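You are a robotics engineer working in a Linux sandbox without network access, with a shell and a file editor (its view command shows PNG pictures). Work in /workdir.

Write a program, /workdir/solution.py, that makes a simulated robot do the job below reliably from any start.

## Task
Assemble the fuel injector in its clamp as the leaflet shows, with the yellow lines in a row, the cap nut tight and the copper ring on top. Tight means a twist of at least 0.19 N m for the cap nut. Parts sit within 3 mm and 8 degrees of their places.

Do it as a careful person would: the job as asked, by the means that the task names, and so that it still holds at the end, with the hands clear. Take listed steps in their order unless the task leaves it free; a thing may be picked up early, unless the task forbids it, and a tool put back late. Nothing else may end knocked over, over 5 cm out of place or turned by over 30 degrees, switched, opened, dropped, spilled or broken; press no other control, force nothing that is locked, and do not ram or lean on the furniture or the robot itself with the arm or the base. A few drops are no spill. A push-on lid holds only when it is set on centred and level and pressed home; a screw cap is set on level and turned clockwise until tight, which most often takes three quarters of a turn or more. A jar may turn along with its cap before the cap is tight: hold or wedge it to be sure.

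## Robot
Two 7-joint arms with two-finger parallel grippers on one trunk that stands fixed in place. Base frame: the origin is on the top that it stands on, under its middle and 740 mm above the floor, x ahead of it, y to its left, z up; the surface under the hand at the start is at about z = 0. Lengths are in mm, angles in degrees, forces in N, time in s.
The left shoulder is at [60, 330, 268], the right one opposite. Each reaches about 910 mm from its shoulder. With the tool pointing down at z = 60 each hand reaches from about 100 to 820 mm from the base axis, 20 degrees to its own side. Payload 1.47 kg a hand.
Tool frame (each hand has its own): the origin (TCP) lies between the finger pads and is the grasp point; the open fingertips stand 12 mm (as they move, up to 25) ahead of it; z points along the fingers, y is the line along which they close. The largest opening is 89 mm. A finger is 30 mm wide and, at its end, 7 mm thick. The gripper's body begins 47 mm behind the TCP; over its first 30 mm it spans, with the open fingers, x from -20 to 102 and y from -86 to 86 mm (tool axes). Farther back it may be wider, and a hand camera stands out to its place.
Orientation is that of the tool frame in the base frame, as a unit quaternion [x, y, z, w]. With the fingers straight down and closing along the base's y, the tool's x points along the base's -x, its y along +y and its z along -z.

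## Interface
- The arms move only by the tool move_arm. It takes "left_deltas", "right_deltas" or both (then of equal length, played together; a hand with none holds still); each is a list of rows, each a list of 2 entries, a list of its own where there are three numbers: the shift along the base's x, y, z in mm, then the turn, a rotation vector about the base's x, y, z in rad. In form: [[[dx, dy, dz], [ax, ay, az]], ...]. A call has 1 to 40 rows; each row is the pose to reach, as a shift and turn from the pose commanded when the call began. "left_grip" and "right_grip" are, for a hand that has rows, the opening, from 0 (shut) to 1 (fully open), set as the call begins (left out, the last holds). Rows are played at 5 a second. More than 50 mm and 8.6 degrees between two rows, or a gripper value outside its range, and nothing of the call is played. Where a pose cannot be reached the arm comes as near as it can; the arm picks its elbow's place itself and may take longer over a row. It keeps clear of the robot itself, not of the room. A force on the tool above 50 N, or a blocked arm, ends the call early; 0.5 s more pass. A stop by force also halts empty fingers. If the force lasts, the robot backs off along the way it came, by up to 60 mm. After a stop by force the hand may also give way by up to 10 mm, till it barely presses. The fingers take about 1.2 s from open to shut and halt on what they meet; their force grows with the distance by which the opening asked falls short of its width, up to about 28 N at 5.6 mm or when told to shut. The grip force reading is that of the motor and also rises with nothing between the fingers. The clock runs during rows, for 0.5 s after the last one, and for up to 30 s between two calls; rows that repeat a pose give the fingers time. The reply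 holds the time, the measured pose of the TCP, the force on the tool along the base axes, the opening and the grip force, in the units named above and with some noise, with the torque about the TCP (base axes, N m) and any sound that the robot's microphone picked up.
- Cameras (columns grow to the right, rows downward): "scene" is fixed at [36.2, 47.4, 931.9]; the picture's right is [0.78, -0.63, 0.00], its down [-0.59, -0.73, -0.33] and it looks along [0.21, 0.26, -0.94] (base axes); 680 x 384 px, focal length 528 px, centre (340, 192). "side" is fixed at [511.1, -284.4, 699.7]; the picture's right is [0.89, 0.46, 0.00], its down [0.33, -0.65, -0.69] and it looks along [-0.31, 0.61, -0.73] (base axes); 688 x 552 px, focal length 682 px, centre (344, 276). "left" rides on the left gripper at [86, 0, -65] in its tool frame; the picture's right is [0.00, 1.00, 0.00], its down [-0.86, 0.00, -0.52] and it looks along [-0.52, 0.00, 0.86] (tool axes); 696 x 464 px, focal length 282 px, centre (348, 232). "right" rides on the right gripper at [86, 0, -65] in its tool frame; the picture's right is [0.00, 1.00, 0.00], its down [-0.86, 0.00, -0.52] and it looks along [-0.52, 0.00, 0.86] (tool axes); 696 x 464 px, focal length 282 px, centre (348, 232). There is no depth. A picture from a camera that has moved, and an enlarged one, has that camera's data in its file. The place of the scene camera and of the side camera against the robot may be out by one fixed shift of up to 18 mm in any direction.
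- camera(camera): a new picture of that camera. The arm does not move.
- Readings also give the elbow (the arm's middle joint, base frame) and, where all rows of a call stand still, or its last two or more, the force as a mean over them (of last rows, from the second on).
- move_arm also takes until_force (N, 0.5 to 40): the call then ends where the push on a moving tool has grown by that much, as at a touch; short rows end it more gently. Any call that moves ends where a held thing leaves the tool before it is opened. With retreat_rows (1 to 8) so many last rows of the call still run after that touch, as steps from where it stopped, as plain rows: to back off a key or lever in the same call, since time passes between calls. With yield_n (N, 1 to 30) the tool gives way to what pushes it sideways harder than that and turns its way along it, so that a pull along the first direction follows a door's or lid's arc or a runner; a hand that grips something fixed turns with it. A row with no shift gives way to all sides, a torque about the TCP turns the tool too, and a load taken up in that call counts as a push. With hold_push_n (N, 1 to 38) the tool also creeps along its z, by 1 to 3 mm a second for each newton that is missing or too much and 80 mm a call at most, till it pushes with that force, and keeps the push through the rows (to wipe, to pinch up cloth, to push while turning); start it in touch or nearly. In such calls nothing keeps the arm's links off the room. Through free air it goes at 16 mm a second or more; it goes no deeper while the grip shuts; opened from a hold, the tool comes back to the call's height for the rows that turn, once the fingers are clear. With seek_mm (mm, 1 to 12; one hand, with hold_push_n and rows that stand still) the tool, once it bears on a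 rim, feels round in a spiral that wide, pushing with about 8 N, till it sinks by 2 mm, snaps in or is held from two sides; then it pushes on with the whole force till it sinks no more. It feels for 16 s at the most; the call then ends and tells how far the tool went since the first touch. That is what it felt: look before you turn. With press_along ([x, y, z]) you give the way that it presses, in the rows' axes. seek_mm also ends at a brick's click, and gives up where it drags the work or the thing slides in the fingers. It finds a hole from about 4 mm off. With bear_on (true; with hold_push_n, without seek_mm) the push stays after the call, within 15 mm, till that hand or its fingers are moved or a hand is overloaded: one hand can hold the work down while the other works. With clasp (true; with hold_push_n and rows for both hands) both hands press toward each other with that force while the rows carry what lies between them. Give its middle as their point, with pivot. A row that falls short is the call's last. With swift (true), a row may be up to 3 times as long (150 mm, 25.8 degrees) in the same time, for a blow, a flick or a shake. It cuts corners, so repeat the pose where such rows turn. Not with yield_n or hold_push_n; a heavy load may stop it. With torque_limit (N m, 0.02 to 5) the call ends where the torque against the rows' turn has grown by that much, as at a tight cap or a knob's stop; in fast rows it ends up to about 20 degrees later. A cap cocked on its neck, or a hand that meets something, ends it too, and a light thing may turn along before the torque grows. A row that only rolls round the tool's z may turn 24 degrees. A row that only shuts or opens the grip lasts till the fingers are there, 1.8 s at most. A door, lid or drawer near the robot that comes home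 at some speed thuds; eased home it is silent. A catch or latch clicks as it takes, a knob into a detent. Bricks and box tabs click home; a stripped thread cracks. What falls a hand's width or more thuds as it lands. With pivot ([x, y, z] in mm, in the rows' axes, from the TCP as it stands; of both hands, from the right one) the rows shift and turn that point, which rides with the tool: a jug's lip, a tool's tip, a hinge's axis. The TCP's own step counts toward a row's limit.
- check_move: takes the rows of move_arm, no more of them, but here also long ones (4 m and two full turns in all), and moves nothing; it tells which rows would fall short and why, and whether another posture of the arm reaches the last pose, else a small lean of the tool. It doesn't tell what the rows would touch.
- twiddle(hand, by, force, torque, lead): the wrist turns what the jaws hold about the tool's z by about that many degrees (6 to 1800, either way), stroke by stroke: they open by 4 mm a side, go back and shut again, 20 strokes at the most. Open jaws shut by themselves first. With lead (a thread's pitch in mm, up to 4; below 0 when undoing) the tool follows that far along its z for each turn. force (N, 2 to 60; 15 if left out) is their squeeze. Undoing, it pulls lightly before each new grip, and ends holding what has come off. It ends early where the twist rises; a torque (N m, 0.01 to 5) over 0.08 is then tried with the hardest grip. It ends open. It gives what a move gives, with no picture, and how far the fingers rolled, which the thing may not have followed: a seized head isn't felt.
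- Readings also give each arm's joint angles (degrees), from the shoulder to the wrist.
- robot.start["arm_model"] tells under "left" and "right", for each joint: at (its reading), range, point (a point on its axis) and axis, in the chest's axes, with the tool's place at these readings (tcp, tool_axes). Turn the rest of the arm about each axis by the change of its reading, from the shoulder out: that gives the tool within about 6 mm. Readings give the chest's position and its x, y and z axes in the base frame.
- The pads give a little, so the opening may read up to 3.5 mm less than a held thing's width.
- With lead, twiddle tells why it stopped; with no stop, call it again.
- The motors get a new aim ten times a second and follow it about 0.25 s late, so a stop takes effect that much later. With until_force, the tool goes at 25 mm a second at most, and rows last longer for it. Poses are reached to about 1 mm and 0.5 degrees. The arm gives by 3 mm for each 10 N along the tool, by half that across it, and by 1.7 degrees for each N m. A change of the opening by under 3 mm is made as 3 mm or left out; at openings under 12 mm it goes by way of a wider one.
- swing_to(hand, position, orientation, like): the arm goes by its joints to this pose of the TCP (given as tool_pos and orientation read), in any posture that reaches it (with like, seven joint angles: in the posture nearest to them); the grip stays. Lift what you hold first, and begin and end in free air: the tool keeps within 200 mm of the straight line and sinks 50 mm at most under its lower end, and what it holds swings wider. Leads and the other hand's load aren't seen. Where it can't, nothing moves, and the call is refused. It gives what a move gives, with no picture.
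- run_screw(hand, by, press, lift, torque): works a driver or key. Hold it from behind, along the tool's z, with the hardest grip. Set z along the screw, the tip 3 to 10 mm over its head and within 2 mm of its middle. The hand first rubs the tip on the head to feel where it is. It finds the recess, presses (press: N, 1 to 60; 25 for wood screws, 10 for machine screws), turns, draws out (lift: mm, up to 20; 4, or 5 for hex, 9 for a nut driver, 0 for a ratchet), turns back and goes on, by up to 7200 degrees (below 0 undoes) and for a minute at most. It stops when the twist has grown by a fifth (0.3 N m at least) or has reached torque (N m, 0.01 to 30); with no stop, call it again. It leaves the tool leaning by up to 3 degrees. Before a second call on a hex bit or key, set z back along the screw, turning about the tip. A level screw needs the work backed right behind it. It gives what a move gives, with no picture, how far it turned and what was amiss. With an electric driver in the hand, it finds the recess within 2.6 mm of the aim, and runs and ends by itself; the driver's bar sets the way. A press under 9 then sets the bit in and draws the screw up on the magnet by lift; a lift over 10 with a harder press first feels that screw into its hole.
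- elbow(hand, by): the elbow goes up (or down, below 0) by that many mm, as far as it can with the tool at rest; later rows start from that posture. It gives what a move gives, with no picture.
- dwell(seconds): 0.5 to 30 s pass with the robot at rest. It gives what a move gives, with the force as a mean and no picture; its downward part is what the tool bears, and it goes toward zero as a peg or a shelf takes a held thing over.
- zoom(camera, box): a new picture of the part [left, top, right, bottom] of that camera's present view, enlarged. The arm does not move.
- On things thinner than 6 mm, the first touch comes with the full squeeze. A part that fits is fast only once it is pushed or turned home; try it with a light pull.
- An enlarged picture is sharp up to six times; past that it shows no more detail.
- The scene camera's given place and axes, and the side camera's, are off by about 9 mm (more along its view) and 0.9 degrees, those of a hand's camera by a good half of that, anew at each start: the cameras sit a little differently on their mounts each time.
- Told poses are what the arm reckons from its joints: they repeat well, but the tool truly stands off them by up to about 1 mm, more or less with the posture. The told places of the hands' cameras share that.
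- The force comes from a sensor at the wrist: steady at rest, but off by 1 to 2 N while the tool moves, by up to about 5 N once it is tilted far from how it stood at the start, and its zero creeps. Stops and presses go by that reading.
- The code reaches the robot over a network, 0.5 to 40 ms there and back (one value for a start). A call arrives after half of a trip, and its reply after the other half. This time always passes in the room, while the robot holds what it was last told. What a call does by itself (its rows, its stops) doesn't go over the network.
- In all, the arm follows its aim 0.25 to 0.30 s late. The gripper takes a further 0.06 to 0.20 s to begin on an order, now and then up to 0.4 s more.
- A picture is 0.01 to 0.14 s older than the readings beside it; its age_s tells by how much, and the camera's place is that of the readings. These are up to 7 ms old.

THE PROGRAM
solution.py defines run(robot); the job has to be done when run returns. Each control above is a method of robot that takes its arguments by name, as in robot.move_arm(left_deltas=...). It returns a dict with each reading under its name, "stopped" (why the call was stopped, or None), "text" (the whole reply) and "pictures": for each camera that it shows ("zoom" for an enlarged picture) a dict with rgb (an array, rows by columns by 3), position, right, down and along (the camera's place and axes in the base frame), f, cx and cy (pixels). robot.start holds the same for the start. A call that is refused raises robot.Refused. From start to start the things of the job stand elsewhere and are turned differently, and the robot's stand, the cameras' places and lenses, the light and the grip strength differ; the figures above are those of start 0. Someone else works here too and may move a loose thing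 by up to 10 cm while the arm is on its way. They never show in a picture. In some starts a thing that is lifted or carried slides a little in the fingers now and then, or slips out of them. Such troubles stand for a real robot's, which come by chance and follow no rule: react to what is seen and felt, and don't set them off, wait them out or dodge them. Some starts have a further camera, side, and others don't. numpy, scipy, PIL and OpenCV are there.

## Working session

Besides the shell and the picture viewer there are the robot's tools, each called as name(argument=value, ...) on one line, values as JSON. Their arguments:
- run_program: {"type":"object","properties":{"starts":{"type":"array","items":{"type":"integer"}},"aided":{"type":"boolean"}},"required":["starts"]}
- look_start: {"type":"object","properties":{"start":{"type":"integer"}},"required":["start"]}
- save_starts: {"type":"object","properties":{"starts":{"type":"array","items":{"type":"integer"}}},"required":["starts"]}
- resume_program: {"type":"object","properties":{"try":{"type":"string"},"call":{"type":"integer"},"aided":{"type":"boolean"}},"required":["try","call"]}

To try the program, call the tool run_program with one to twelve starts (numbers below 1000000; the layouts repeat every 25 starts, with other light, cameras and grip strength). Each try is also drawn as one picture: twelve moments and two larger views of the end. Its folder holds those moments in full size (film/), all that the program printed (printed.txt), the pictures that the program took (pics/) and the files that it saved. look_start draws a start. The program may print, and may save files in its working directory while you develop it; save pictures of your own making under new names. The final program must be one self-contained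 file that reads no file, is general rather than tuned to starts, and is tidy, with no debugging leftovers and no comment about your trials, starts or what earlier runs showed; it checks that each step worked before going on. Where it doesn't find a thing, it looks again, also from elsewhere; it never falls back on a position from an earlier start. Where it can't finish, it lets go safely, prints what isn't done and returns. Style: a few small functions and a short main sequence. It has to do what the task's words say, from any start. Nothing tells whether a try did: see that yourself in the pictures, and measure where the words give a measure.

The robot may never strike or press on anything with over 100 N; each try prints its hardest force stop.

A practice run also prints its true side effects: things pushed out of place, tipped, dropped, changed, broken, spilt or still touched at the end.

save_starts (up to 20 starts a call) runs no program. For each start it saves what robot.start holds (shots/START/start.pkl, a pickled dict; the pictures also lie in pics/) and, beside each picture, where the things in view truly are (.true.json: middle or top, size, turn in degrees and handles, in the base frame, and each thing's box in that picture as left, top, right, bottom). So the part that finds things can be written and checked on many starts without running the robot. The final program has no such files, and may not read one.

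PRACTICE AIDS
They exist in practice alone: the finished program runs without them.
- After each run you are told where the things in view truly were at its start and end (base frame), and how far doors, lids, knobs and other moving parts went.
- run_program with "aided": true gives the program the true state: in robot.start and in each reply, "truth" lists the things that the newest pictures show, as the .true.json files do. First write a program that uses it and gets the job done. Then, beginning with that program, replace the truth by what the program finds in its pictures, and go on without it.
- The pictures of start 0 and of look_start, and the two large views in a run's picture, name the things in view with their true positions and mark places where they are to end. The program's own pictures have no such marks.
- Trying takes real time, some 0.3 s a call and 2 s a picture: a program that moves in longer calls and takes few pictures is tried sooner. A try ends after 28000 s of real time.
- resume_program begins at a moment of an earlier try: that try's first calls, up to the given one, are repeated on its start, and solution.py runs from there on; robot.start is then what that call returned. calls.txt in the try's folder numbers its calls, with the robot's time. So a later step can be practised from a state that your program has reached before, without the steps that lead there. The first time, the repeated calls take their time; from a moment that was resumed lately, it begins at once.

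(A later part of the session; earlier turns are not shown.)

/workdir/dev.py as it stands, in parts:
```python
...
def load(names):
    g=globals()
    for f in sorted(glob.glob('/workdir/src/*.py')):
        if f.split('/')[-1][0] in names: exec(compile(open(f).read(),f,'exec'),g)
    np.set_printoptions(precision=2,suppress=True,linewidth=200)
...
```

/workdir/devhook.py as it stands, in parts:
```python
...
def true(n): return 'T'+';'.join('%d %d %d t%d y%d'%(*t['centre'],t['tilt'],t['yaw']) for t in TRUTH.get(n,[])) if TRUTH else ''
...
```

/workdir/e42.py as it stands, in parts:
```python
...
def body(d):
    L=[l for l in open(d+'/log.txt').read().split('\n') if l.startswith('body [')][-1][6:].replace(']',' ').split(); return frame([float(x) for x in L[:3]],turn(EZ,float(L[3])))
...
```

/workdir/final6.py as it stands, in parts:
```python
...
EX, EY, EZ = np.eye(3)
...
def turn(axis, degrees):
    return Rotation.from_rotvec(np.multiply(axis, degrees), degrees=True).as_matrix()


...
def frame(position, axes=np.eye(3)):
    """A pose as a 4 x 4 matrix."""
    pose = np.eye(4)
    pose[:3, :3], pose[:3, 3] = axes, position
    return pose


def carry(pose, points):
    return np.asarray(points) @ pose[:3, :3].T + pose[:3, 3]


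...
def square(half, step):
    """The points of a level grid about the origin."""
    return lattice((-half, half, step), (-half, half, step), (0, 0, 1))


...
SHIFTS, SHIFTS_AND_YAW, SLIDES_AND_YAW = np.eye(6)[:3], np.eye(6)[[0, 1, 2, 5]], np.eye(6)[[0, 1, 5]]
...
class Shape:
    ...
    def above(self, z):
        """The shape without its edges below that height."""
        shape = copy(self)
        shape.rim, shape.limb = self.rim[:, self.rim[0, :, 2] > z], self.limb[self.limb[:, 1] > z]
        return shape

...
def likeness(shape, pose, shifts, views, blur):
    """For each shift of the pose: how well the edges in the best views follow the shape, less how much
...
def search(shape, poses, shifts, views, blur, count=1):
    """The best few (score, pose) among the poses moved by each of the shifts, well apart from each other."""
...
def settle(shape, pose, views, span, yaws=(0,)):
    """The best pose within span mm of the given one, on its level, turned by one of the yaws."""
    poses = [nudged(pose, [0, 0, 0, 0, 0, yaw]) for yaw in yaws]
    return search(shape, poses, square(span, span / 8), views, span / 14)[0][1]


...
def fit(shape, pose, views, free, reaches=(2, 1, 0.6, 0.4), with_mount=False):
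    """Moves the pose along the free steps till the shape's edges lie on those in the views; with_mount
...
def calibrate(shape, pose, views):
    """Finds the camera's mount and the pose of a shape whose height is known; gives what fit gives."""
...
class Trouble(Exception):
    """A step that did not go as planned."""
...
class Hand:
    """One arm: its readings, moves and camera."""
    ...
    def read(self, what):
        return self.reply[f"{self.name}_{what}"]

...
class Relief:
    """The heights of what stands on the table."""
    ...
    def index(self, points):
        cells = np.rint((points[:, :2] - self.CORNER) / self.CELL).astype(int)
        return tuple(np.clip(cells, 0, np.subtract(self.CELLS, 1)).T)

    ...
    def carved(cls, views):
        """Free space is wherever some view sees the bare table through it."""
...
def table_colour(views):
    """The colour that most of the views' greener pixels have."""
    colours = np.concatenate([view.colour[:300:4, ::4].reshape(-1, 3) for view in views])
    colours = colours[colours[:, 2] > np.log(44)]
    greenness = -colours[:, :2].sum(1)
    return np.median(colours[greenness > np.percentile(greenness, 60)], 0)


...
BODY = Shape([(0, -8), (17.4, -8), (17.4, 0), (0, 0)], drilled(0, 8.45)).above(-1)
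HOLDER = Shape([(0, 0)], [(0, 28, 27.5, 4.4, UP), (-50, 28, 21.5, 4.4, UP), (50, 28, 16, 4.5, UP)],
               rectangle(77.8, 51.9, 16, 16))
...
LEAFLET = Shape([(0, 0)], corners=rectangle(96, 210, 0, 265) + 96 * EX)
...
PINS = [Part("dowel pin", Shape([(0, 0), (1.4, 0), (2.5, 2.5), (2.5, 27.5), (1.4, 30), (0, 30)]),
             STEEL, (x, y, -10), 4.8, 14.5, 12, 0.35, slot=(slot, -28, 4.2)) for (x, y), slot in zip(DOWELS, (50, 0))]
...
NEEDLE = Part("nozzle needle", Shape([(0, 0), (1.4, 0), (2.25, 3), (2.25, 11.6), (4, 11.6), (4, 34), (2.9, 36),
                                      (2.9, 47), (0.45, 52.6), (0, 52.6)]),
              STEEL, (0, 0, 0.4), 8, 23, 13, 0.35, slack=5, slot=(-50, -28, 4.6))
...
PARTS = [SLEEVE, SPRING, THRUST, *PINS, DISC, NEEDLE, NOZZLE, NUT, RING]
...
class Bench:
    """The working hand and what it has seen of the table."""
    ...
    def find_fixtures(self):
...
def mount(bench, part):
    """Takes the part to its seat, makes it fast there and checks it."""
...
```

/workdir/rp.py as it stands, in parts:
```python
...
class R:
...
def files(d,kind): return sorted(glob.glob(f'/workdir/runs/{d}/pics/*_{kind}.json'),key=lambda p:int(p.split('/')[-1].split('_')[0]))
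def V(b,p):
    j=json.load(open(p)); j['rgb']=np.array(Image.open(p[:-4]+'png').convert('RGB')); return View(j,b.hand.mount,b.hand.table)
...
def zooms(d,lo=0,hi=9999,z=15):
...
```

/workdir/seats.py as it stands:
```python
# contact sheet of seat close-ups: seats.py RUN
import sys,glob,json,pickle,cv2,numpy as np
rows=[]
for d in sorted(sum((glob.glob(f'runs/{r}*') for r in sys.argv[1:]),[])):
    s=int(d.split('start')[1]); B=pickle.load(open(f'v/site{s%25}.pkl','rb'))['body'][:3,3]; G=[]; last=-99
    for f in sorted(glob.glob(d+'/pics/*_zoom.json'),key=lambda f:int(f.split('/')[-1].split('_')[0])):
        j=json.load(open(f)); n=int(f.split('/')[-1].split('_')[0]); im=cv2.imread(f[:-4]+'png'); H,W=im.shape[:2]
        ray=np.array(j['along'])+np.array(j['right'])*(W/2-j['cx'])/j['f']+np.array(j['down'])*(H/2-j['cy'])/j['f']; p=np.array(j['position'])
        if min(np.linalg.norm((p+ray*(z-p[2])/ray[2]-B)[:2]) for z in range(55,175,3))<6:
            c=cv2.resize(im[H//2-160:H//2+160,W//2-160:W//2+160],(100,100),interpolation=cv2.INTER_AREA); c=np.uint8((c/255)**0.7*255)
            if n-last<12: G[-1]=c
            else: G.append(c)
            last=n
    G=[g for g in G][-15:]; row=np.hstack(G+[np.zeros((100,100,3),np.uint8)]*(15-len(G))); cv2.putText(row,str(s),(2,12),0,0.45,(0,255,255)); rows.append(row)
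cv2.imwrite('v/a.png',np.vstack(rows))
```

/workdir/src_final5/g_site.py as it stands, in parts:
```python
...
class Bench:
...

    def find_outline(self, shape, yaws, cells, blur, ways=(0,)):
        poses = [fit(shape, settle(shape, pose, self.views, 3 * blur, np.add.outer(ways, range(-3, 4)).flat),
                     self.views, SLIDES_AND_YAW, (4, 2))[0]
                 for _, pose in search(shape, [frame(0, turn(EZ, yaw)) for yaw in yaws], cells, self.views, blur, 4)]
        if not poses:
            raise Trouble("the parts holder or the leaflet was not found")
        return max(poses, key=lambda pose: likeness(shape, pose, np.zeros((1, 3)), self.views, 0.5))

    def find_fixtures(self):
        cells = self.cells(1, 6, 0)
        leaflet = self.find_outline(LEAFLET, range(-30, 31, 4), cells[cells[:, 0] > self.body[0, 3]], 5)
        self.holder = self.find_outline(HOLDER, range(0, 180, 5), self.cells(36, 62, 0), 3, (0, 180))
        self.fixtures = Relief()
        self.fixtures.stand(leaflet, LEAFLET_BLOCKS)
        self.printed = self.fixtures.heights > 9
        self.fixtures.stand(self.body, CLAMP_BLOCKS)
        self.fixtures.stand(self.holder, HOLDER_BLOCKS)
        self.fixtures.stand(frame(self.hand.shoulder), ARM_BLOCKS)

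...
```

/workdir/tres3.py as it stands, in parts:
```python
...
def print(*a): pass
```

View /workdir/v/a.png

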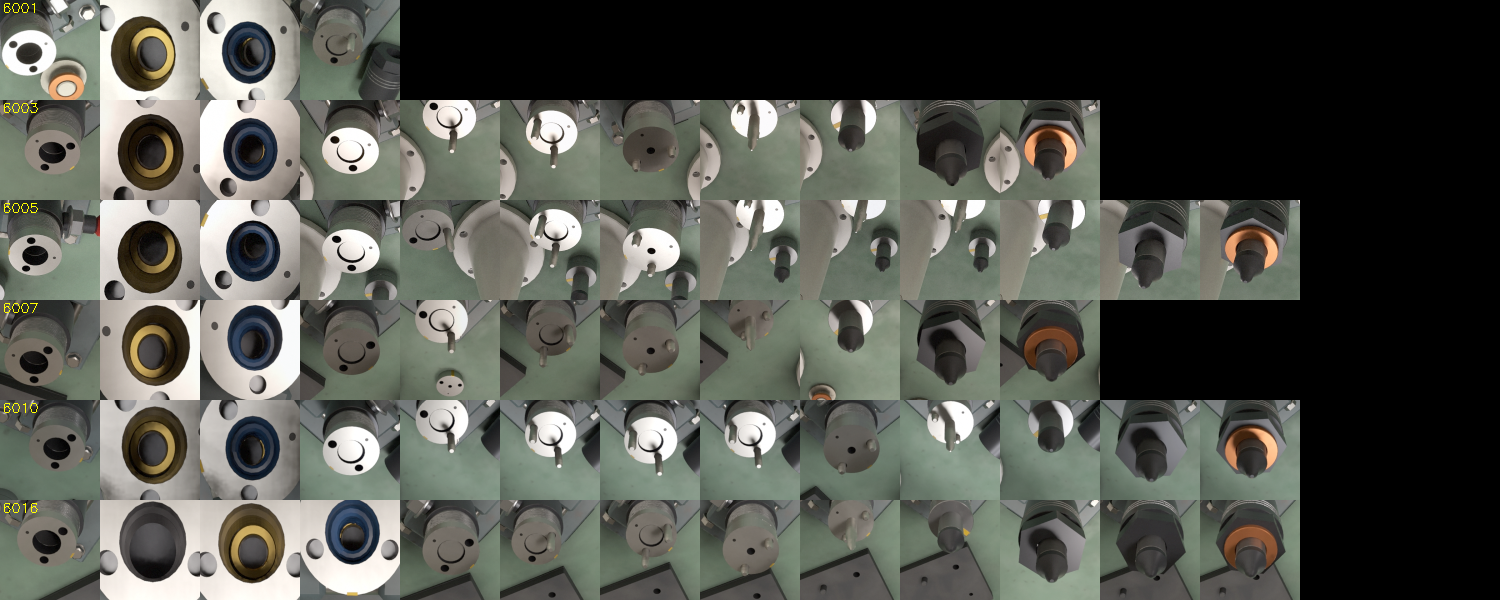

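run_program(starts=[6000,6004,6008,6013,6019,6024])

```text
start 6000: the program ran to its end; ended at 694 s after 483 calls; force stops 0; side effects: none; picture: runs/076_start6000/film.png
truly, at the start (base frame, mm): spacer sleeve middle [420.0, 277.0, 7.0], turned -21.0 degrees; spring middle [311.0, 501.0, 16.0], turned -36.0 degrees; thrust piece middle [203.0, 150.0, 10.0], turned -31.0 degrees; dowel pin middle [293.0, 373.0, 19.0], turned -80.0 degrees; dowel pin middle [301.0, 323.0, 19.0], turned -80.0 degrees; stop disc middle [250.0, 86.0, 6.0], turned -87.0 degrees; nozzle needle middle [285.0, 422.0, 31.0], turned -80.0 degrees; nozzle middle [130.0, 230.0, 30.0], turned 79.0 degrees; copper ring middle [268.0, -50.0, 18.0], turned -79.0 degrees; cap nut middle [108.0, 109.0, 22.0], turned 108.0 degrees; parts holder middle [321.0, 377.0, 14.0], turned -80.0 degrees; ring peg middle [268.0, -50.0, 11.0], turned -79.0 degrees; injector leaflet middle [564.0, 182.0, 133.0], turned -97.0 degrees; valve bonnet middle [276.0, -201.0, 23.0], turned -95.0 degrees
truly, at the end (base frame, mm): spacer sleeve middle [291.0, 209.0, 51.0], turned -5.0 degrees; spring middle [291.0, 209.0, 73.0], turned -113.0 degrees; thrust piece middle [292.0, 209.0, 90.0], turned -28.0 degrees; dowel pin middle [288.0, 221.0, 105.0], turned -102.0 degrees; dowel pin middle [287.0, 197.0, 105.0], turned -85.0 degrees; stop disc middle [292.0, 209.0, 106.0], turned -95.0 degrees; nozzle needle middle [291.0, 209.0, 127.0], turned -130.0 degrees; nozzle middle [292.0, 208.0, 142.0], turned -95.0 degrees; copper ring middle [292.0, 209.0, 144.0], turned -52.0 degrees; cap nut middle [292.0, 209.0, 112.0], turned -122.0 degrees; parts holder middle [320.0, 377.0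, 14.0], turned -80.0 degrees; injector leaflet middle [564.0, 182.0, 133.0], turned -97.0 degrees; new disc middle [255.0, -335.0, 37.0], turned -95.0 degrees; valve leaflet middle [523.0, -534.0, 133.0], turned -95.0 degrees; corroded disc middle [383.0, -251.0, 37.0], turned -95.0 degrees; ring peg middle [268.0, -50.0, 11.0], turned -79.0 degrees
The injector is assembled and its cap nut is tight.

start 6004: the program ran to its end; ended at 703 s after 479 calls; force stops 0; side effects: none; picture: runs/076_start6004/film.png
truly, at the start (base frame, mm): spacer sleeve middle [425.0, 382.0, 7.0], turned 126.0 degrees; spring middle [320.0, 246.0, 26.0], turned -55.0 degrees; thrust piece middle [126.0, 65.0, 10.0], turned -81.0 degrees; dowel pin middle [285.0, 375.0, 19.0], turned -82.0 degrees; dowel pin middle [292.0, 325.0, 19.0], turned -82.0 degrees; stop disc middle [397.0, 60.0, 6.0], turned -76.0 degrees; nozzle needle middle [278.0, 424.0, 31.0], turned -82.0 degrees; nozzle middle [197.0, 149.0, 30.0], turned 139.0 degrees; copper ring middle [229.0, -4.0, 18.0], turned -129.0 degrees; cap nut middle [400.0, -143.0, 22.0], turned -144.0 degrees; injector leaflet middle [580.0, 130.0, 133.0], turned -100.0 degrees; ring peg middle [229.0, -4.0, 11.0], turned -129.0 degrees; parts holder middle [313.0, 379.0, 14.0], turned -82.0 degrees; valve bonnet middle [292.0, -221.0, 23.0], turned -96.0 degrees
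truly, at the end (base frame, mm): spacer sleeve middle [313.0, 189.0, 51.0], turned 64.0 degrees; spring middle [313.0, 189.0, 73.0], turned -167.0 degrees; thrust piece middle [313.0, 189.0, 90.0], turned -48.0 degrees; dowel pin middle [310.0, 201.0, 105.0], turned -102.0 degrees; dowel pin middle [307.0, 177.0, 105.0], turned -88.0 degrees; stop disc middle [313.0, 188.0, 106.0], turned -95.0 degrees; nozzle needle middle [312.0, 189.0, 127.0], turned -148.0 degrees; nozzle middle [313.0, 188.0, 142.0], turned -96.0 degrees; copper ring middle [312.0, 189.0, 144.0], turned -106.0 degrees; cap nut middle [313.0, 189.0, 112.0], turned -130.0 degrees; injector leaflet middle [580.0, 130.0, 133.0], turned -100.0 degrees; parts holder middle [313.0, 379.0, 14.0], turned -82.0 degrees; new disc middle [269.0, -355.0, 37.0], turned -96.0 degrees; ring peg middle [229.0, -4.0, 11.0], turned -129.0 degrees; corroded disc middle [398.0, -272.0, 37.0], turned -96.0 degrees; valve leaflet middle [534.0, -557.0, 133.0], turned -96.0 degrees
The injector is assembled and its cap nut is tight.

start 6008: the program ran to its end; ended at 709 s after 490 calls; force stops 0; side effects: none; picture: runs/076_start6008/film.png
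truly, at the start (base frame, mm): spacer sleeve middle [256.0, 577.0, 8.0], turned 24.0 degrees; spring middle [256.0, 361.0, 16.0], turned -98.0 degrees; thrust piece middle [376.0, 314.0, 10.0], turned 115.0 degrees; dowel pin middle [286.0, 491.0, 19.0], turned -87.0 degrees; dowel pin middle [288.0, 441.0, 19.0], turned -87.0 degrees; stop disc middle [330.0, 88.0, 6.0], turned -49.0 degrees; nozzle needle middle [283.0, 541.0, 31.0], turned -87.0 degrees; nozzle middle [274.0, 153.0, 30.0], turned -61.0 degrees; copper ring middle [189.0, 44.0, 18.0], turned -80.0 degrees; cap nut middle [163.0, 279.0, 22.0], turned -85.0 degrees; valve leaflet middle [494.0, -471.0, 133.0], turned -98.0 degrees; corroded disc middle [370.0, -180.0, 37.0], turned -98.0 degrees; new disc middle [238.0, -258.0, 37.0], turned -98.0 degrees; valve bonnet middle [267.0, -125.0, 23.0], turned -98.0 degrees
truly, at the end (base frame, mm): spacer sleeve middle [305.0, 283.0, 51.0], turned 22.0 degrees; spring middle [304.0, 284.0, 73.0], turned -83.0 degrees; thrust piece middle [304.0, 283.0, 90.0], turned 25.0 degrees; stop disc middle [304.0, 284.0, 106.0], turned -98.0 degrees; nozzle needle middle [304.0, 284.0, 127.0], turned -140.0 degrees; nozzle middle [304.0, 283.0, 142.0], turned -98.0 degrees; copper ring middle [304.0, 284.0, 144.0], turned -26.0 degrees; cap nut middle [304.0, 283.0, 112.0], turned -173.0 degrees; injector leaflet middle [506.0, 308.0, 133.0], turned -97.0 degrees; valve leaflet middle [494.0, -471.0, 133.0], turned -98.0 degrees; parts holder middle [314.0, 492.0, 14.0], turned -87.0 degrees; new disc middle [238.0, -258.0, 37.0], turned -98.0 degrees; ring peg middle [189.0, 44.0, 11.0], turned -80.0 degrees; corroded disc middle [370.0, -180.0, 37.0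], turned -98.0 degrees; scrap tray middle [194.0, -635.0, 15.0], turned -98.0 degrees; valve bonnet middle [267.0, -125.0, 23.0], turned -98.0 degrees
The injector is assembled and its cap nut is tight.

start 6013: the program ran to its end; ended at 759 s after 493 calls; force stops 0; side effects: none; picture: runs/076_start6013/film.png
truly, at the start (base frame, mm): spacer sleeve middle [474.0, 467.0, 23.0], turned 30.0 degrees; spring middle [501.0, 422.0, 16.0], turned -168.0 degrees; thrust piece middle [373.0, 132.0, 10.0], turned -76.0 degrees; dowel pin middle [417.0, 465.0, 19.0], turned -106.0 degrees; dowel pin middle [403.0, 417.0, 19.0], turned -106.0 degrees; stop disc middle [254.0, 259.0, 6.0], turned 176.0 degrees; nozzle needle middle [431.0, 513.0, 31.0], turned -106.0 degrees; nozzle middle [190.0, 332.0, 30.0], turned 77.0 degrees; copper ring middle [172.0, 161.0, 18.0], turned -66.0 degrees; cap nut middle [254.0, 147.0, 22.0], turned 17.0 degrees; parts holder middle [444.0, 457.0, 14.0], turned -106.0 degrees; injector leaflet middle [621.0, 224.0, 133.0], turned -103.0 degrees; ring peg middle [172.0, 161.0, 11.0], turned -66.0 degrees; valve bonnet middle [280.0, -152.0, 23.0], turned -103.0 degrees; corroded disc middle [378.0, -216.0, 37.0], turned -103.0 degrees
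truly, at the end (base frame, mm): spacer sleeve middle [351.0, 252.0, 51.0], turned -18.0 degrees; spring middle [350.0, 252.0, 73.0], turned -157.0 degrees; thrust piece middle [351.0, 252.0, 90.0], turned -54.0 degrees; dowel pin middle [349.0, 264.0, 105.0], turned -134.0 degrees; dowel pin middle [344.0, 241.0, 105.0], turned -134.0 degrees; stop disc middle [351.0, 252.0, 106.0], turned -103.0 degrees; nozzle needle middle [350.0, 252.0, 127.0], turned -150.0 degrees; nozzle middle [351.0, 252.0, 142.0], turned -102.0 degrees; copper ring middle [350.0, 252.0, 144.0], turned -20.0 degrees; cap nut middle [350.0, 252.0, 112.0], turned 131.0 degrees; injector leaflet middle [621.0, 224.0, 133.0], turned -103.0 degrees; valve leaflet middle [478.0, -515.0, 133.0], turned -103.0 degrees; ring peg middle [172.0, 161.0, 11.0], turned -66.0 degrees; parts holder middle [444.0, 457.0, 14.0], turned -106.0 degrees; new disc middle [240.0, -282.0, 37.0], turned -103.0 degrees; corroded disc middle [378.0, -216.0, 37.0], turned -103.0 degrees
The cap nut: it is no longer where it was.
The injector is assembled and its cap nut is tight.

start 6019: the program ran to its end; ended at 645 s after 444 calls; force stops 0; side effects: none; picture: runs/076_start6019/film.png
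truly, at the start (base frame, mm): spacer sleeve middle [416.0, 442.0, 7.0], turned -83.0 degrees; spring middle [176.0, 543.0, 16.0], turned -42.0 degrees; thrust piece middle [213.0, 154.0, 10.0], turned -123.0 degrees; dowel pin middle [288.0, 504.0, 19.0], turned -110.0 degrees; dowel pin middle [271.0, 457.0, 19.0], turned -110.0 degrees; stop disc middle [338.0, 204.0, 6.0], turned 158.0 degrees; nozzle needle middle [305.0, 551.0, 31.0], turned -110.0 degrees; nozzle middle [288.0, 146.0, 30.0], turned 76.0 degrees; copper ring middle [245.0, 59.0, 18.0], turned -67.0 degrees; cap nut middle [171.0, 382.0, 22.0], turned 129.0 degrees; corroded disc middle [390.0, -142.0, 37.0], turned -94.0 degrees; valve bonnet middle [283.0, -96.0, 23.0], turned -94.0 degrees; injector leaflet middle [556.0, 288.0, 133.0], turned -91.0 degrees; ring peg middle [245.0, 59.0, 11.0], turned -67.0 degrees; new disc middle [265.0, -230.0, 37.0], turned -94.0 degrees
truly, at the end (base frame, mm): spacer sleeve middle [288.0, 316.0, 51.0], turned -153.0 degrees; thrust piece middle [289.0, 315.0, 90.0], turned -87.0 degrees; dowel pin middle [285.0, 327.0, 105.0], turned -145.0 degrees; dowel pin middle [284.0, 303.0, 105.0], turned -144.0 degrees; stop disc middle [288.0, 314.0, 106.0], turned -94.0 degrees; nozzle needle middle [289.0, 314.0, 127.0], turned -159.0 degrees; nozzle middle [288.0, 314.0, 142.0], turned -94.0 degrees; copper ring middle [289.0, 315.0, 144.0], turned -19.0 degrees; cap nut middle [289.0, 315.0, 112.0], turned 5.0 degrees; parts holder middle [314.0, 495.0, 14.0], turned -110.0 degrees; injector leaflet middle [556.0, 288.0, 133.0], turned -91.0 degrees; valve leaflet middle [537.0, -422.0, 133.0], turned -94.0 degrees; ring peg middle [245.0, 59.0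, 11.0], turned -67.0 degrees; new disc middle [265.0, -230.0, 37.0], turned -94.0 degrees; scrap tray middle [251.0, -610.0, 15.0], turned -94.0 degrees; corroded disc middle [390.0, -142.0, 37.0], turned -94.0 degrees
The injector is assembled and its cap nut is tight.

start 6024: the program ran to its end; ended at 883 s after 569 calls; force stops 0; side effects: none; picture: runs/076_start6024/film.png
truly, at the start (base frame, mm): spacer sleeve middle [414.0, 276.0, 7.0], turned -1.0 degrees; spring middle [343.0, 432.0, 16.0], turned 37.0 degrees; thrust piece middle [389.0, 442.0, 10.0], turned -45.0 degrees; dowel pin middle [218.0, 501.0, 19.0], turned -78.0 degrees; dowel pin middle [228.0, 452.0, 19.0], turned -78.0 degrees; stop disc middle [160.0, 301.0, 6.0], turned 139.0 degrees; nozzle needle middle [208.0, 550.0, 31.0], turned -78.0 degrees; nozzle middle [161.0, 414.0, 30.0], turned 118.0 degrees; copper ring middle [372.0, 184.0, 18.0], turned -72.0 degrees; cap nut middle [136.0, 212.0, 22.0], turned 9.0 degrees; valve bonnet middle [360.0, -65.0, 23.0], turned -82.0 degrees; ring peg middle [372.0, 184.0, 11.0], turned -72.0 degrees; corroded disc middle [475.0, -89.0, 37.0], turned -82.0 degrees; new disc middle [370.0, -200.0, 37.0], turned -82.0 degrees
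truly, at the end (base frame, mm): spacer sleeve middle [282.0, 338.0, 51.0], turned 42.0 degrees; thrust piece middle [282.0, 338.0, 90.0], turned 8.0 degrees; dowel pin middle [276.0, 349.0, 105.0], turned -115.0 degrees; dowel pin middle [280.0, 325.0, 105.0], turned -99.0 degrees; stop disc middle [282.0, 337.0, 106.0], turned -82.0 degrees; nozzle needle middle [282.0, 338.0, 127.0], turned -132.0 degrees; nozzle middle [282.0, 337.0, 142.0], turned -82.0 degrees; copper ring middle [282.0, 337.0, 144.0], turned -36.0 degrees; cap nut middle [282.0, 338.0, 112.0], turned 36.0 degrees; injector leaflet middle [530.0, 384.0, 133.0], turned -81.0 degrees; parts holder middle [246.0, 506.0, 14.0], turned -78.0 degrees; ring peg middle [372.0, 184.0, 11.0], turned -72.0 degrees; new disc middle [370.0, -200.0, 37.0], turned -82.0 degrees; scrap tray middle [434.0, -575.0, 15.0], turned -82.0 degrees
The dowel pin: it was not found.
The dowel pin: it was not found.
The injector is assembled and its cap nut is tight.
```

```bash
cd /workdir; df -h . | tail -1; for d in runs/075* runs/076*; do echo $d $(ls $d/pics | wc -l) $(ls $d/pics | sort -n | tail -1) $(ls $d | tr '\n' ' '); done; python seats.py 076
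```

```text
/dev/vda        252G   13G   69G  16% /
runs/075_start6001 210 748_zoom.png calls.txt film film.png pics printed.txt solution.py
runs/075_start6003 132 506_zoom.png calls.txt film film.png pics printed.txt solution.py
runs/075_start6005 184 843_zoom.png calls.txt film film.png pics printed.txt solution.py
runs/075_start6007 132 592_zoom.png calls.txt film film.png pics printed.txt solution.py
runs/075_start6010 160 586_zoom.png calls.txt film film.png pics printed.txt solution.py
runs/075_start6016 174 636_zoom.png calls.txt film film.png pics printed.txt solution.py
runs/076_start6000 132 526_zoom.png calls.txt film film.png pics printed.txt solution.py
runs/076_start6004 132 524_zoom.png calls.txt film film.png pics printed.txt solution.py
runs/076_start6008 132 535_zoom.png calls.txt film film.png pics printed.txt solution.py
runs/076_start6013 156 539_zoom.png calls.txt film film.png pics printed.txt solution.py
runs/076_start6019 132 487_zoom.png calls.txt film film.png pics printed.txt solution.py
runs/076_start6024 194 614_zoom.png calls.txt film film.png pics printed.txt solution.py
```

View /workdir/v/a.png

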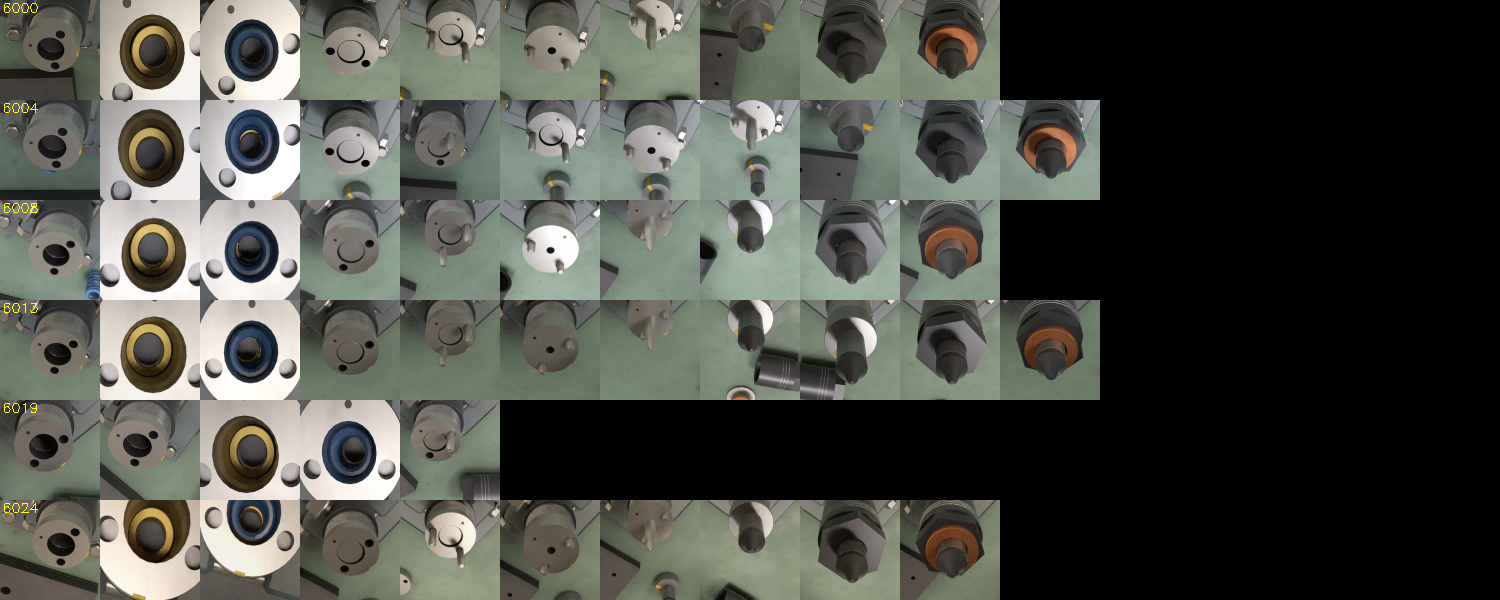

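```bash
cd /workdir && sed -i 's/range(55,175,3))<6/range(55,175,3))<13/' seats.py && python seats.py 075_start6001 076_start6019 && python - <<'E'
from rp import *
zooms('076_start6024',180,400,19)
E
```

```text
181 z254 [248 288] | 185 z254 [243 355] | 190 195 199 202 205 208 211 216 z198 [266 550] | 220 z198 [273 558] | 224 z197 [264 571] | 227 z174 [180 437] | 232 z174 [193 414] | 235 z190 [166 424] | 240 z190 [156 440] | 243 z198 [264 571] | 248 z198 [273 558] | 251 z191 [173 299] | 255 z173 [182 324] | 261 z253 [248 288] | 265 z254 [243 355] | 269 275 278 281 284 287 290 295 z198 [237 446] | 299 z197 [231 461] | 306 z136 [238 454] | 341 z255 [248 288] | 345 z254 [243 355] | 348 z198 [228 498] | 352 z198 [219 511] | 358 z136 [227 505] | 395 z254 [248 308] | 399 z254 [236 376] | 
```

View /workdir/v/a.png

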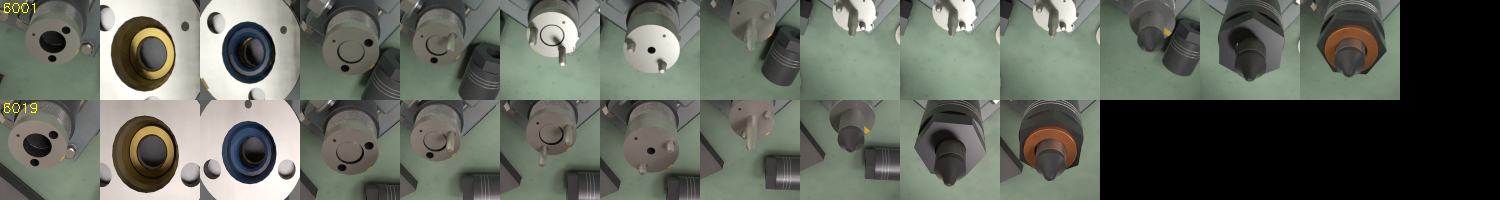

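```bash
cd /workdir && cat par; cat > e86.py <<'E'
# holder direction margin in saved unaided surveys
import sys
from rp import *
d=sys.argv[1]; s=int(d.split('start')[1])%25
site=pickle.load(open(f'v/site{s}.pkl','rb'))
b=Bench(Hand(R(s),'left')); h=b.hand; b.d=d
b.views=[V(b,p) for p in files(d,'left')[1:8]]; h.table[:]=table_colour(b.views)
b.body,sh=calibrate(BODY,frame(site['body'][:3,3]),[V(b,p) for p in files(d,'zoom')[:5]])
b.hull=Relief.carved(b.views); b.find_fixtures()
T=[t for f in glob.glob(f'shots/{s}/pics/*.true.json') for t in (lambda j:j if isinstance(j,list) else j.get('things',j.get('truth')))(json.load(open(f)))]
H=[t for t in T if t['name']=='parts holder'][0]; N=[t for t in T if t['name']=='nozzle needle'][0]
right=np.linalg.norm(carry(b.holder,NEEDLE.slot)[:2]-N['centre'][:2])<15
good=b.holder if right else b.holder@frame(0,turn(EZ,180)); bad=good@frame(0,turn(EZ,180))
pickle.dump(dict(mount=h.mount.copy(),table=h.table.copy(),good=good,body=b.body),open(f'bm/holder_{d}.hp','wb'))
z=np.zeros((1,3)); L=lambda p:likeness(HOLDER,p,z,b.views,0.5)[0]
P=lambda p:sum(likeness(q.shape.above(13),p@frame(q.slot),square(1.5,0.75),b.views,0.5).max() for q in (*PINS,NEEDLE))/3
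print(d,'OK ' if right else 'BAD','%.2f'%sh,'holder %.3f %.3f'%(L(good),L(good)-L(bad)),'pins %.2f %.2f'%(P(good),P(bad)),flush=True)
E
ls -d runs/07[056]* runs/069* runs/067* runs/061* runs/051* runs/04[56]* | sed 's/runs\///' | OMP_NUM_THREADS=1 OPENBLAS_NUM_THREADS=1 xargs -P 4 -n 1 python e86.py 2>&1 | sort -k6 -n | cut -c1-120
```

```text
#!/bin/bash
export OMP_NUM_THREADS=1 OPENBLAS_NUM_THREADS=1
f=$1; shift; a=(); b=(); i=0; for s in "$@"; do if ((i++%2)); then a+=($s); else b+=($s); fi; done
python $f ${a[@]} > o1.txt 2>&1 & python $f ${b[@]} > o2.txt 2>&1; wait; cat o1.txt o2.txt | sed 's/np.float..//g' | tr -s ' ' | tr -d '()'
Still running in the background as job /tmp/bash_jobs.1000/8549ea96de75 (pid 15657).
```

```bash
cat /tmp/bash_jobs.1000/8549ea96de75/stdout | sed 's/_start/_/; s/holder //; s/pins //' | paste - - ; nproc
```

```text
#!/bin/bash	export OMP_NUM_THREADS=1 OPENBLAS_NUM_THREADS=1
f=$1; shift; a=(); b=(); i=0; for s in "$@"; do if ((i++%2)); then a+=($s); else b+=($s); fi; done	python $f ${a[@]} > o1.txt 2>&1 & python $f ${b[@]} > o2.txt 2>&1; wait; cat o1.txt o2.txt | sed 's/np.float..//g' | tr -s ' ' | tr -d '()'
      ~~~~~~~~~~~~~~~~~~~~~~~~~~~~~~~~~~~~~~~~~~~^^^	      ~~~~~~~~~~~~~~~~~~~~~~~~~~~~~~~~~~~~~~~~~~~^^^
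      ~~~~~~~~~~~~~~~~~~~~~~~~~~~~~~~~~~~~~~~~~~~^^^	      ~~~~~~~~~~~~~~~~~~~~~~~~~~~~~~~~~~~~~~~~~~~^^^
      ~~~~~~~~~~~~~~~~~~~~~~~~~~~~~~~~~~~~~~~~~~~^^^	      ~~~~~~~~~~~~~~~~~~~~~~~~~~~~~~~~~~~~~~~~~~~^^^
      ~~~~~~~~~~~~~~~~~~~~~~~~~~~~~~~~~~~~~~~~~~~^^^	      ~~~~~~~~~~~~~~~~~~~~~~~~~~~~~~~~~~~~~~~~~~~^^^
      ~~~~~~~~~~~~~~~~~~~~~~~~~~~~~~~~~~~~~~~~~~~^^^	      ~~~~~~~~~~~~~~~~~~~~~~~~~~~~~~~~~~~~~~~~~~~^^^
      ~~~~~~~~~~~~~~~~~~~~~~~~~~~~~~~~~~~~~~~~~~~^^^	      ~~~~~~~~~~~~~~~~~~~~~~~~~~~~~~~~~~~~~~~~~~~^^^
      ~~~~~~~~~~~~~~~~~~~~~~~~~~~~~~~~~~~~~~~~~~~^^^	      ~~~~~~~~~~~~~~~~~~~~~~~~~~~~~~~~~~~~~~~~~~~^^^
      ~~~~~~~~~~~~~~~~~~~~~~~~~~~~~~~~~~~~~~~~~~~^^^	      ~~~~~~~~~~~~~~~~~~~~~~~~~~~~~~~~~~~~~~~~~~~^^^
      ~~~~~~~~~~~~~~~~~~~~~~~~~~~~~~~~~~~~~~~~~~~^^^	      ~~~~~~~~~~~~~~~~~~~~~~~~~~~~~~~~~~~~~~~~~~~^^^
    H=[t for t in T if t['name']=='parts holder'][0]; N=[t for t in T if t['name']=='nozzle needle'][0]	    H=[t for t in T if t['name']=='parts holder'][0]; N=[t for t in T if t['name']=='nozzle needle'][0]
    H=[t for t in T if t['name']=='parts holder'][0]; N=[t for t in T if t['name']=='nozzle needle'][0]	    H=[t for t in T if t['name']=='parts holder'][0]; N=[t for t in T if t['name']=='nozzle needle'][0]
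    H=[t for t in T if t['name']=='parts holder'][0]; N=[t for t in T if t['name']=='nozzle needle'][0]	    H=[t for t in T if t['name']=='parts holder'][0]; N=[t for t in T if t['name']=='nozzle needle'][0]
    H=[t for t in T if t['name']=='parts holder'][0]; N=[t for t in T if t['name']=='nozzle needle'][0]	    H=[t for t in T if t['name']=='parts holder'][0]; N=[t for t in T if t['name']=='nozzle needle'][0]
    H=[t for t in T if t['name']=='parts holder'][0]; N=[t for t in T if t['name']=='nozzle needle'][0]	    H=[t for t in T if t['name']=='parts holder'][0]; N=[t for t in T if t['name']=='nozzle needle'][0]
    H=[t for t in T if t['name']=='parts holder'][0]; N=[t for t in T if t['name']=='nozzle needle'][0]	    H=[t for t in T if t['name']=='parts holder'][0]; N=[t for t in T if t['name']=='nozzle needle'][0]
    H=[t for t in T if t['name']=='parts holder'][0]; N=[t for t in T if t['name']=='nozzle needle'][0]	    H=[t for t in T if t['name']=='parts holder'][0]; N=[t for t in T if t['name']=='nozzle needle'][0]
    H=[t for t in T if t['name']=='parts holder'][0]; N=[t for t in T if t['name']=='nozzle needle'][0]	    H=[t for t in T if t['name']=='parts holder'][0]; N=[t for t in T if t['name']=='nozzle needle'][0]
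    H=[t for t in T if t['name']=='parts holder'][0]; N=[t for t in T if t['name']=='nozzle needle'][0]	    H=[t for t in T if t['name']=='parts holder'][0]; N=[t for t in T if t['name']=='nozzle needle'][0]
  File "/workdir/e86.py", line 11, in <module>	  File "/workdir/e86.py", line 11, in <module>
  File "/workdir/e86.py", line 11, in <module>	  File "/workdir/e86.py", line 11, in <module>
  File "/workdir/e86.py", line 11, in <module>	  File "/workdir/e86.py", line 11, in <module>
  File "/workdir/e86.py", line 11, in <module>	  File "/workdir/e86.py", line 11, in <module>
  File "/workdir/e86.py", line 11, in <module>	  File "/workdir/e86.py", line 11, in <module>
  File "/workdir/e86.py", line 11, in <module>	  File "/workdir/e86.py", line 11, in <module>
  File "/workdir/e86.py", line 11, in <module>	  File "/workdir/e86.py", line 11, in <module>
  File "/workdir/e86.py", line 11, in <module>	  File "/workdir/e86.py", line 11, in <module>
  File "/workdir/e86.py", line 11, in <module>	  File "/workdir/e86.py", line 11, in <module>
IndexError: list index out of range	IndexError: list index out of range
IndexError: list index out of range	IndexError: list index out of range
IndexError: list index out of range	IndexError: list index out of range
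IndexError: list index out of range	IndexError: list index out of range
IndexError: list index out of range	IndexError: list index out of range
IndexError: list index out of range	IndexError: list index out of range
IndexError: list index out of range	IndexError: list index out of range
IndexError: list index out of range	IndexError: list index out of range
IndexError: list index out of range	IndexError: list index out of range
Traceback (most recent call last):	Traceback (most recent call last):
Traceback (most recent call last):	Traceback (most recent call last):
Traceback (most recent call last):	Traceback (most recent call last):
Traceback (most recent call last):	Traceback (most recent call last):
Traceback (most recent call last):	Traceback (most recent call last):
Traceback (most recent call last):	Traceback (most recent call last):
Traceback (most recent call last):	Traceback (most recent call last):
Traceback (most recent call last):	Traceback (most recent call last):
Traceback (most recent call last):	Traceback (most recent call last):
076_6024 BAD 0.96 0.364 0.008 0.20 0.09	061_3016 OK  0.89 0.457 0.026 0.23 0.11
070_5002 OK  0.96 0.443 0.033 0.22 0.15	051_2002 OK  0.98 0.456 0.042 0.26 0.17
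070_5007 OK  0.97 0.484 0.047 0.26 0.07	067_4024 OK  0.89 0.402 0.049 0.21 0.07
046_1024 OK  0.98 0.465 0.053 0.25 0.09	067_4005 OK  0.99 0.429 0.057 0.21 0.12
061_3014 OK  0.85 0.375 0.059 0.20 0.07	075_6016 OK  0.96 0.443 0.059 0.23 0.11
069_5016 OK  0.91 0.422 0.060 0.19 0.05	070_5014 OK  0.96 0.477 0.061 0.24 0.10
069_5003 OK  0.84 0.430 0.067 0.20 0.11	075_6010 OK  0.88 0.444 0.072 0.22 0.09
045_1005 OK  0.99 0.435 0.073 0.21 0.15	045_1007 OK  0.87 0.474 0.073 0.22 0.09
067_4000 OK  0.92 0.417 0.074 0.23 0.12	051_2024 OK  0.97 0.487 0.077 0.22 0.09
076_6000 OK  0.97 0.453 0.078 0.28 0.09	075_6007 OK  0.86 0.415 0.082 0.18 0.08
051_2006 OK  0.98 0.497 0.083 0.27 0.13	051_2012 OK  0.85 0.453 0.085 0.30 0.05
045_1017 OK  0.76 0.456 0.088 0.22 0.13	075_6005 OK  0.95 0.441 0.090 0.20 0.13
045_1003 OK  0.98 0.485 0.097 0.19 0.13	076_6004 OK  0.97 0.450 0.098 0.25 0.11
075_6003 OK  0.98 0.475 0.101 0.21 0.11	069_5011 OK  0.88 0.442 0.102 0.29 0.06
046_1010 OK  0.90 0.415 0.105 0.26 0.05	051_2000 OK  0.84 0.429 0.108 0.24 0.12
046_1011 OK  0.95 0.452 0.111 0.28 0.07	051_2004 OK  0.84 0.428 0.120 0.25 0.09
067_4013 OK  0.96 0.516 0.120 0.25 0.08	067_4021 OK  0.87 0.488 0.132 0.23 0.14
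076_6013 OK  0.94 0.472 0.140 0.27 0.07	051_2013 OK  0.95 0.500 0.141 0.22 0.08
061_3015 OK  0.85 0.496 0.148 0.29 0.05	
2
```

```bash
cd /workdir && python - <<'E'
p='src/g_site.py'; s=open(p).read()
old=s[s.index('    def find_outline'):s.index('        self.fixtures = Relief()')]
new='''    def find_outline(self, shape, yaws, cells, blur):
        poses = [fit(shape, settle(shape, pose, self.views, 3 * blur, range(-3, 4)),
                     self.views, SLIDES_AND_YAW, (4, 2))[0]
                 for _, pose in search(shape, [frame(0, turn(EZ, yaw)) for yaw in yaws], cells, self.views, blur, 4)]
        if not poses:
            raise Trouble("the parts holder or the leaflet was not found")
        return max(poses, key=lambda pose: likeness(shape, pose, np.zeros((1, 3)), self.views, 0.5))

    def shows_holder(self, pose):
        """How well the survey shows the parts holder at this pose, with the parts that should stand in it."""
        standing = [likeness(part.shape.above(13), pose @ frame(part.slot), square(1.5, 0.75), self.views, 0.5).max()
                    for part in PARTS if part.slot and part not in self.mounted]
        return likeness(HOLDER, pose, np.zeros((1, 3)), self.views, 0.5)[0] + sum(standing) / 3

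    def find_fixtures(self):
        cells = self.cells(1, 6, 0)
        leaflet = self.find_outline(LEAFLET, range(-30, 31, 4), cells[cells[:, 0] > self.body[0, 3]], 5)
        holder = self.find_outline(HOLDER, range(0, 180, 5), self.cells(36, 62, 0), 3)
        self.holder = max(holder, holder @ frame(0, turn(EZ, 180)), key=self.shows_holder)
'''
open(p,'w').write(s.replace(old,new))
import pickle; print(pickle.load(open('v/site3.pkl','rb')).keys())
E
python - <<'E'
from rp import *
zooms('075_start6005',380,760,30); print(); zooms('075_start6001',380,700,30)
E
```

```text
dict_keys(['R', 'places', 'fixtures', 'unknown', 'body', 'mount', 'T'])
383 z245 [138 342] | 387 z244 [107 412] | 390 z209 [178 654] | 394 z208 [179 645] | 402 z156 [179 651] | 418 z285 [121 309] | 422 z285 [ 71 412] | 427 z207 [161 279] | 431 z207 [153 280] | 449 z119 [154 285] | 502 z305 [113 296] | 506 z305 [ 55 413] | 510 515 518 521 524 528 531 535 z208 [161 279] | 539 z207 [153 280] | 565 z102 [149 284] | 625 z305 [114 296] | 630 z304 [ 55 413] | 634 639 642 645 648 651 654 658 z207 [161 278] | 662 z207 [154 280] | 684 z119 [154 284] | 726 z305 [ 54 412] | 730 z305 [113 295] | 735 z199 [128  49] | 739 z199 [127  41] | 748 z177 [116  42] | 

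426 z306 [226 398] | 431 z305 [200 285] | 435 440 443 446 449 453 456 460 z209 [373 345] | 464 z208 [360 351] | 471 z161 [374 344] | 478 z306 [227 397] | 482 z306 [200 285] | 486 491 494 497 500 504 507 512 z209 [364 428] | 516 z208 [350 430] | 524 z162 [365 423] | 537 z306 [225 398] | 541 z306 [201 286] | 545 550 553 556 560 563 566 571 z209 [364 432] | 575 z208 [350 434] | 583 z161 [368 422] | 604 z306 [201 285] | 608 z306 [226 397] | 611 z197 [199 373] | 616 z199 [179 375] | 634 z139 [192 376] | 659 z207 [204  81] | 663 z207 [204  66] | 669 z84 [219  54] | 
```

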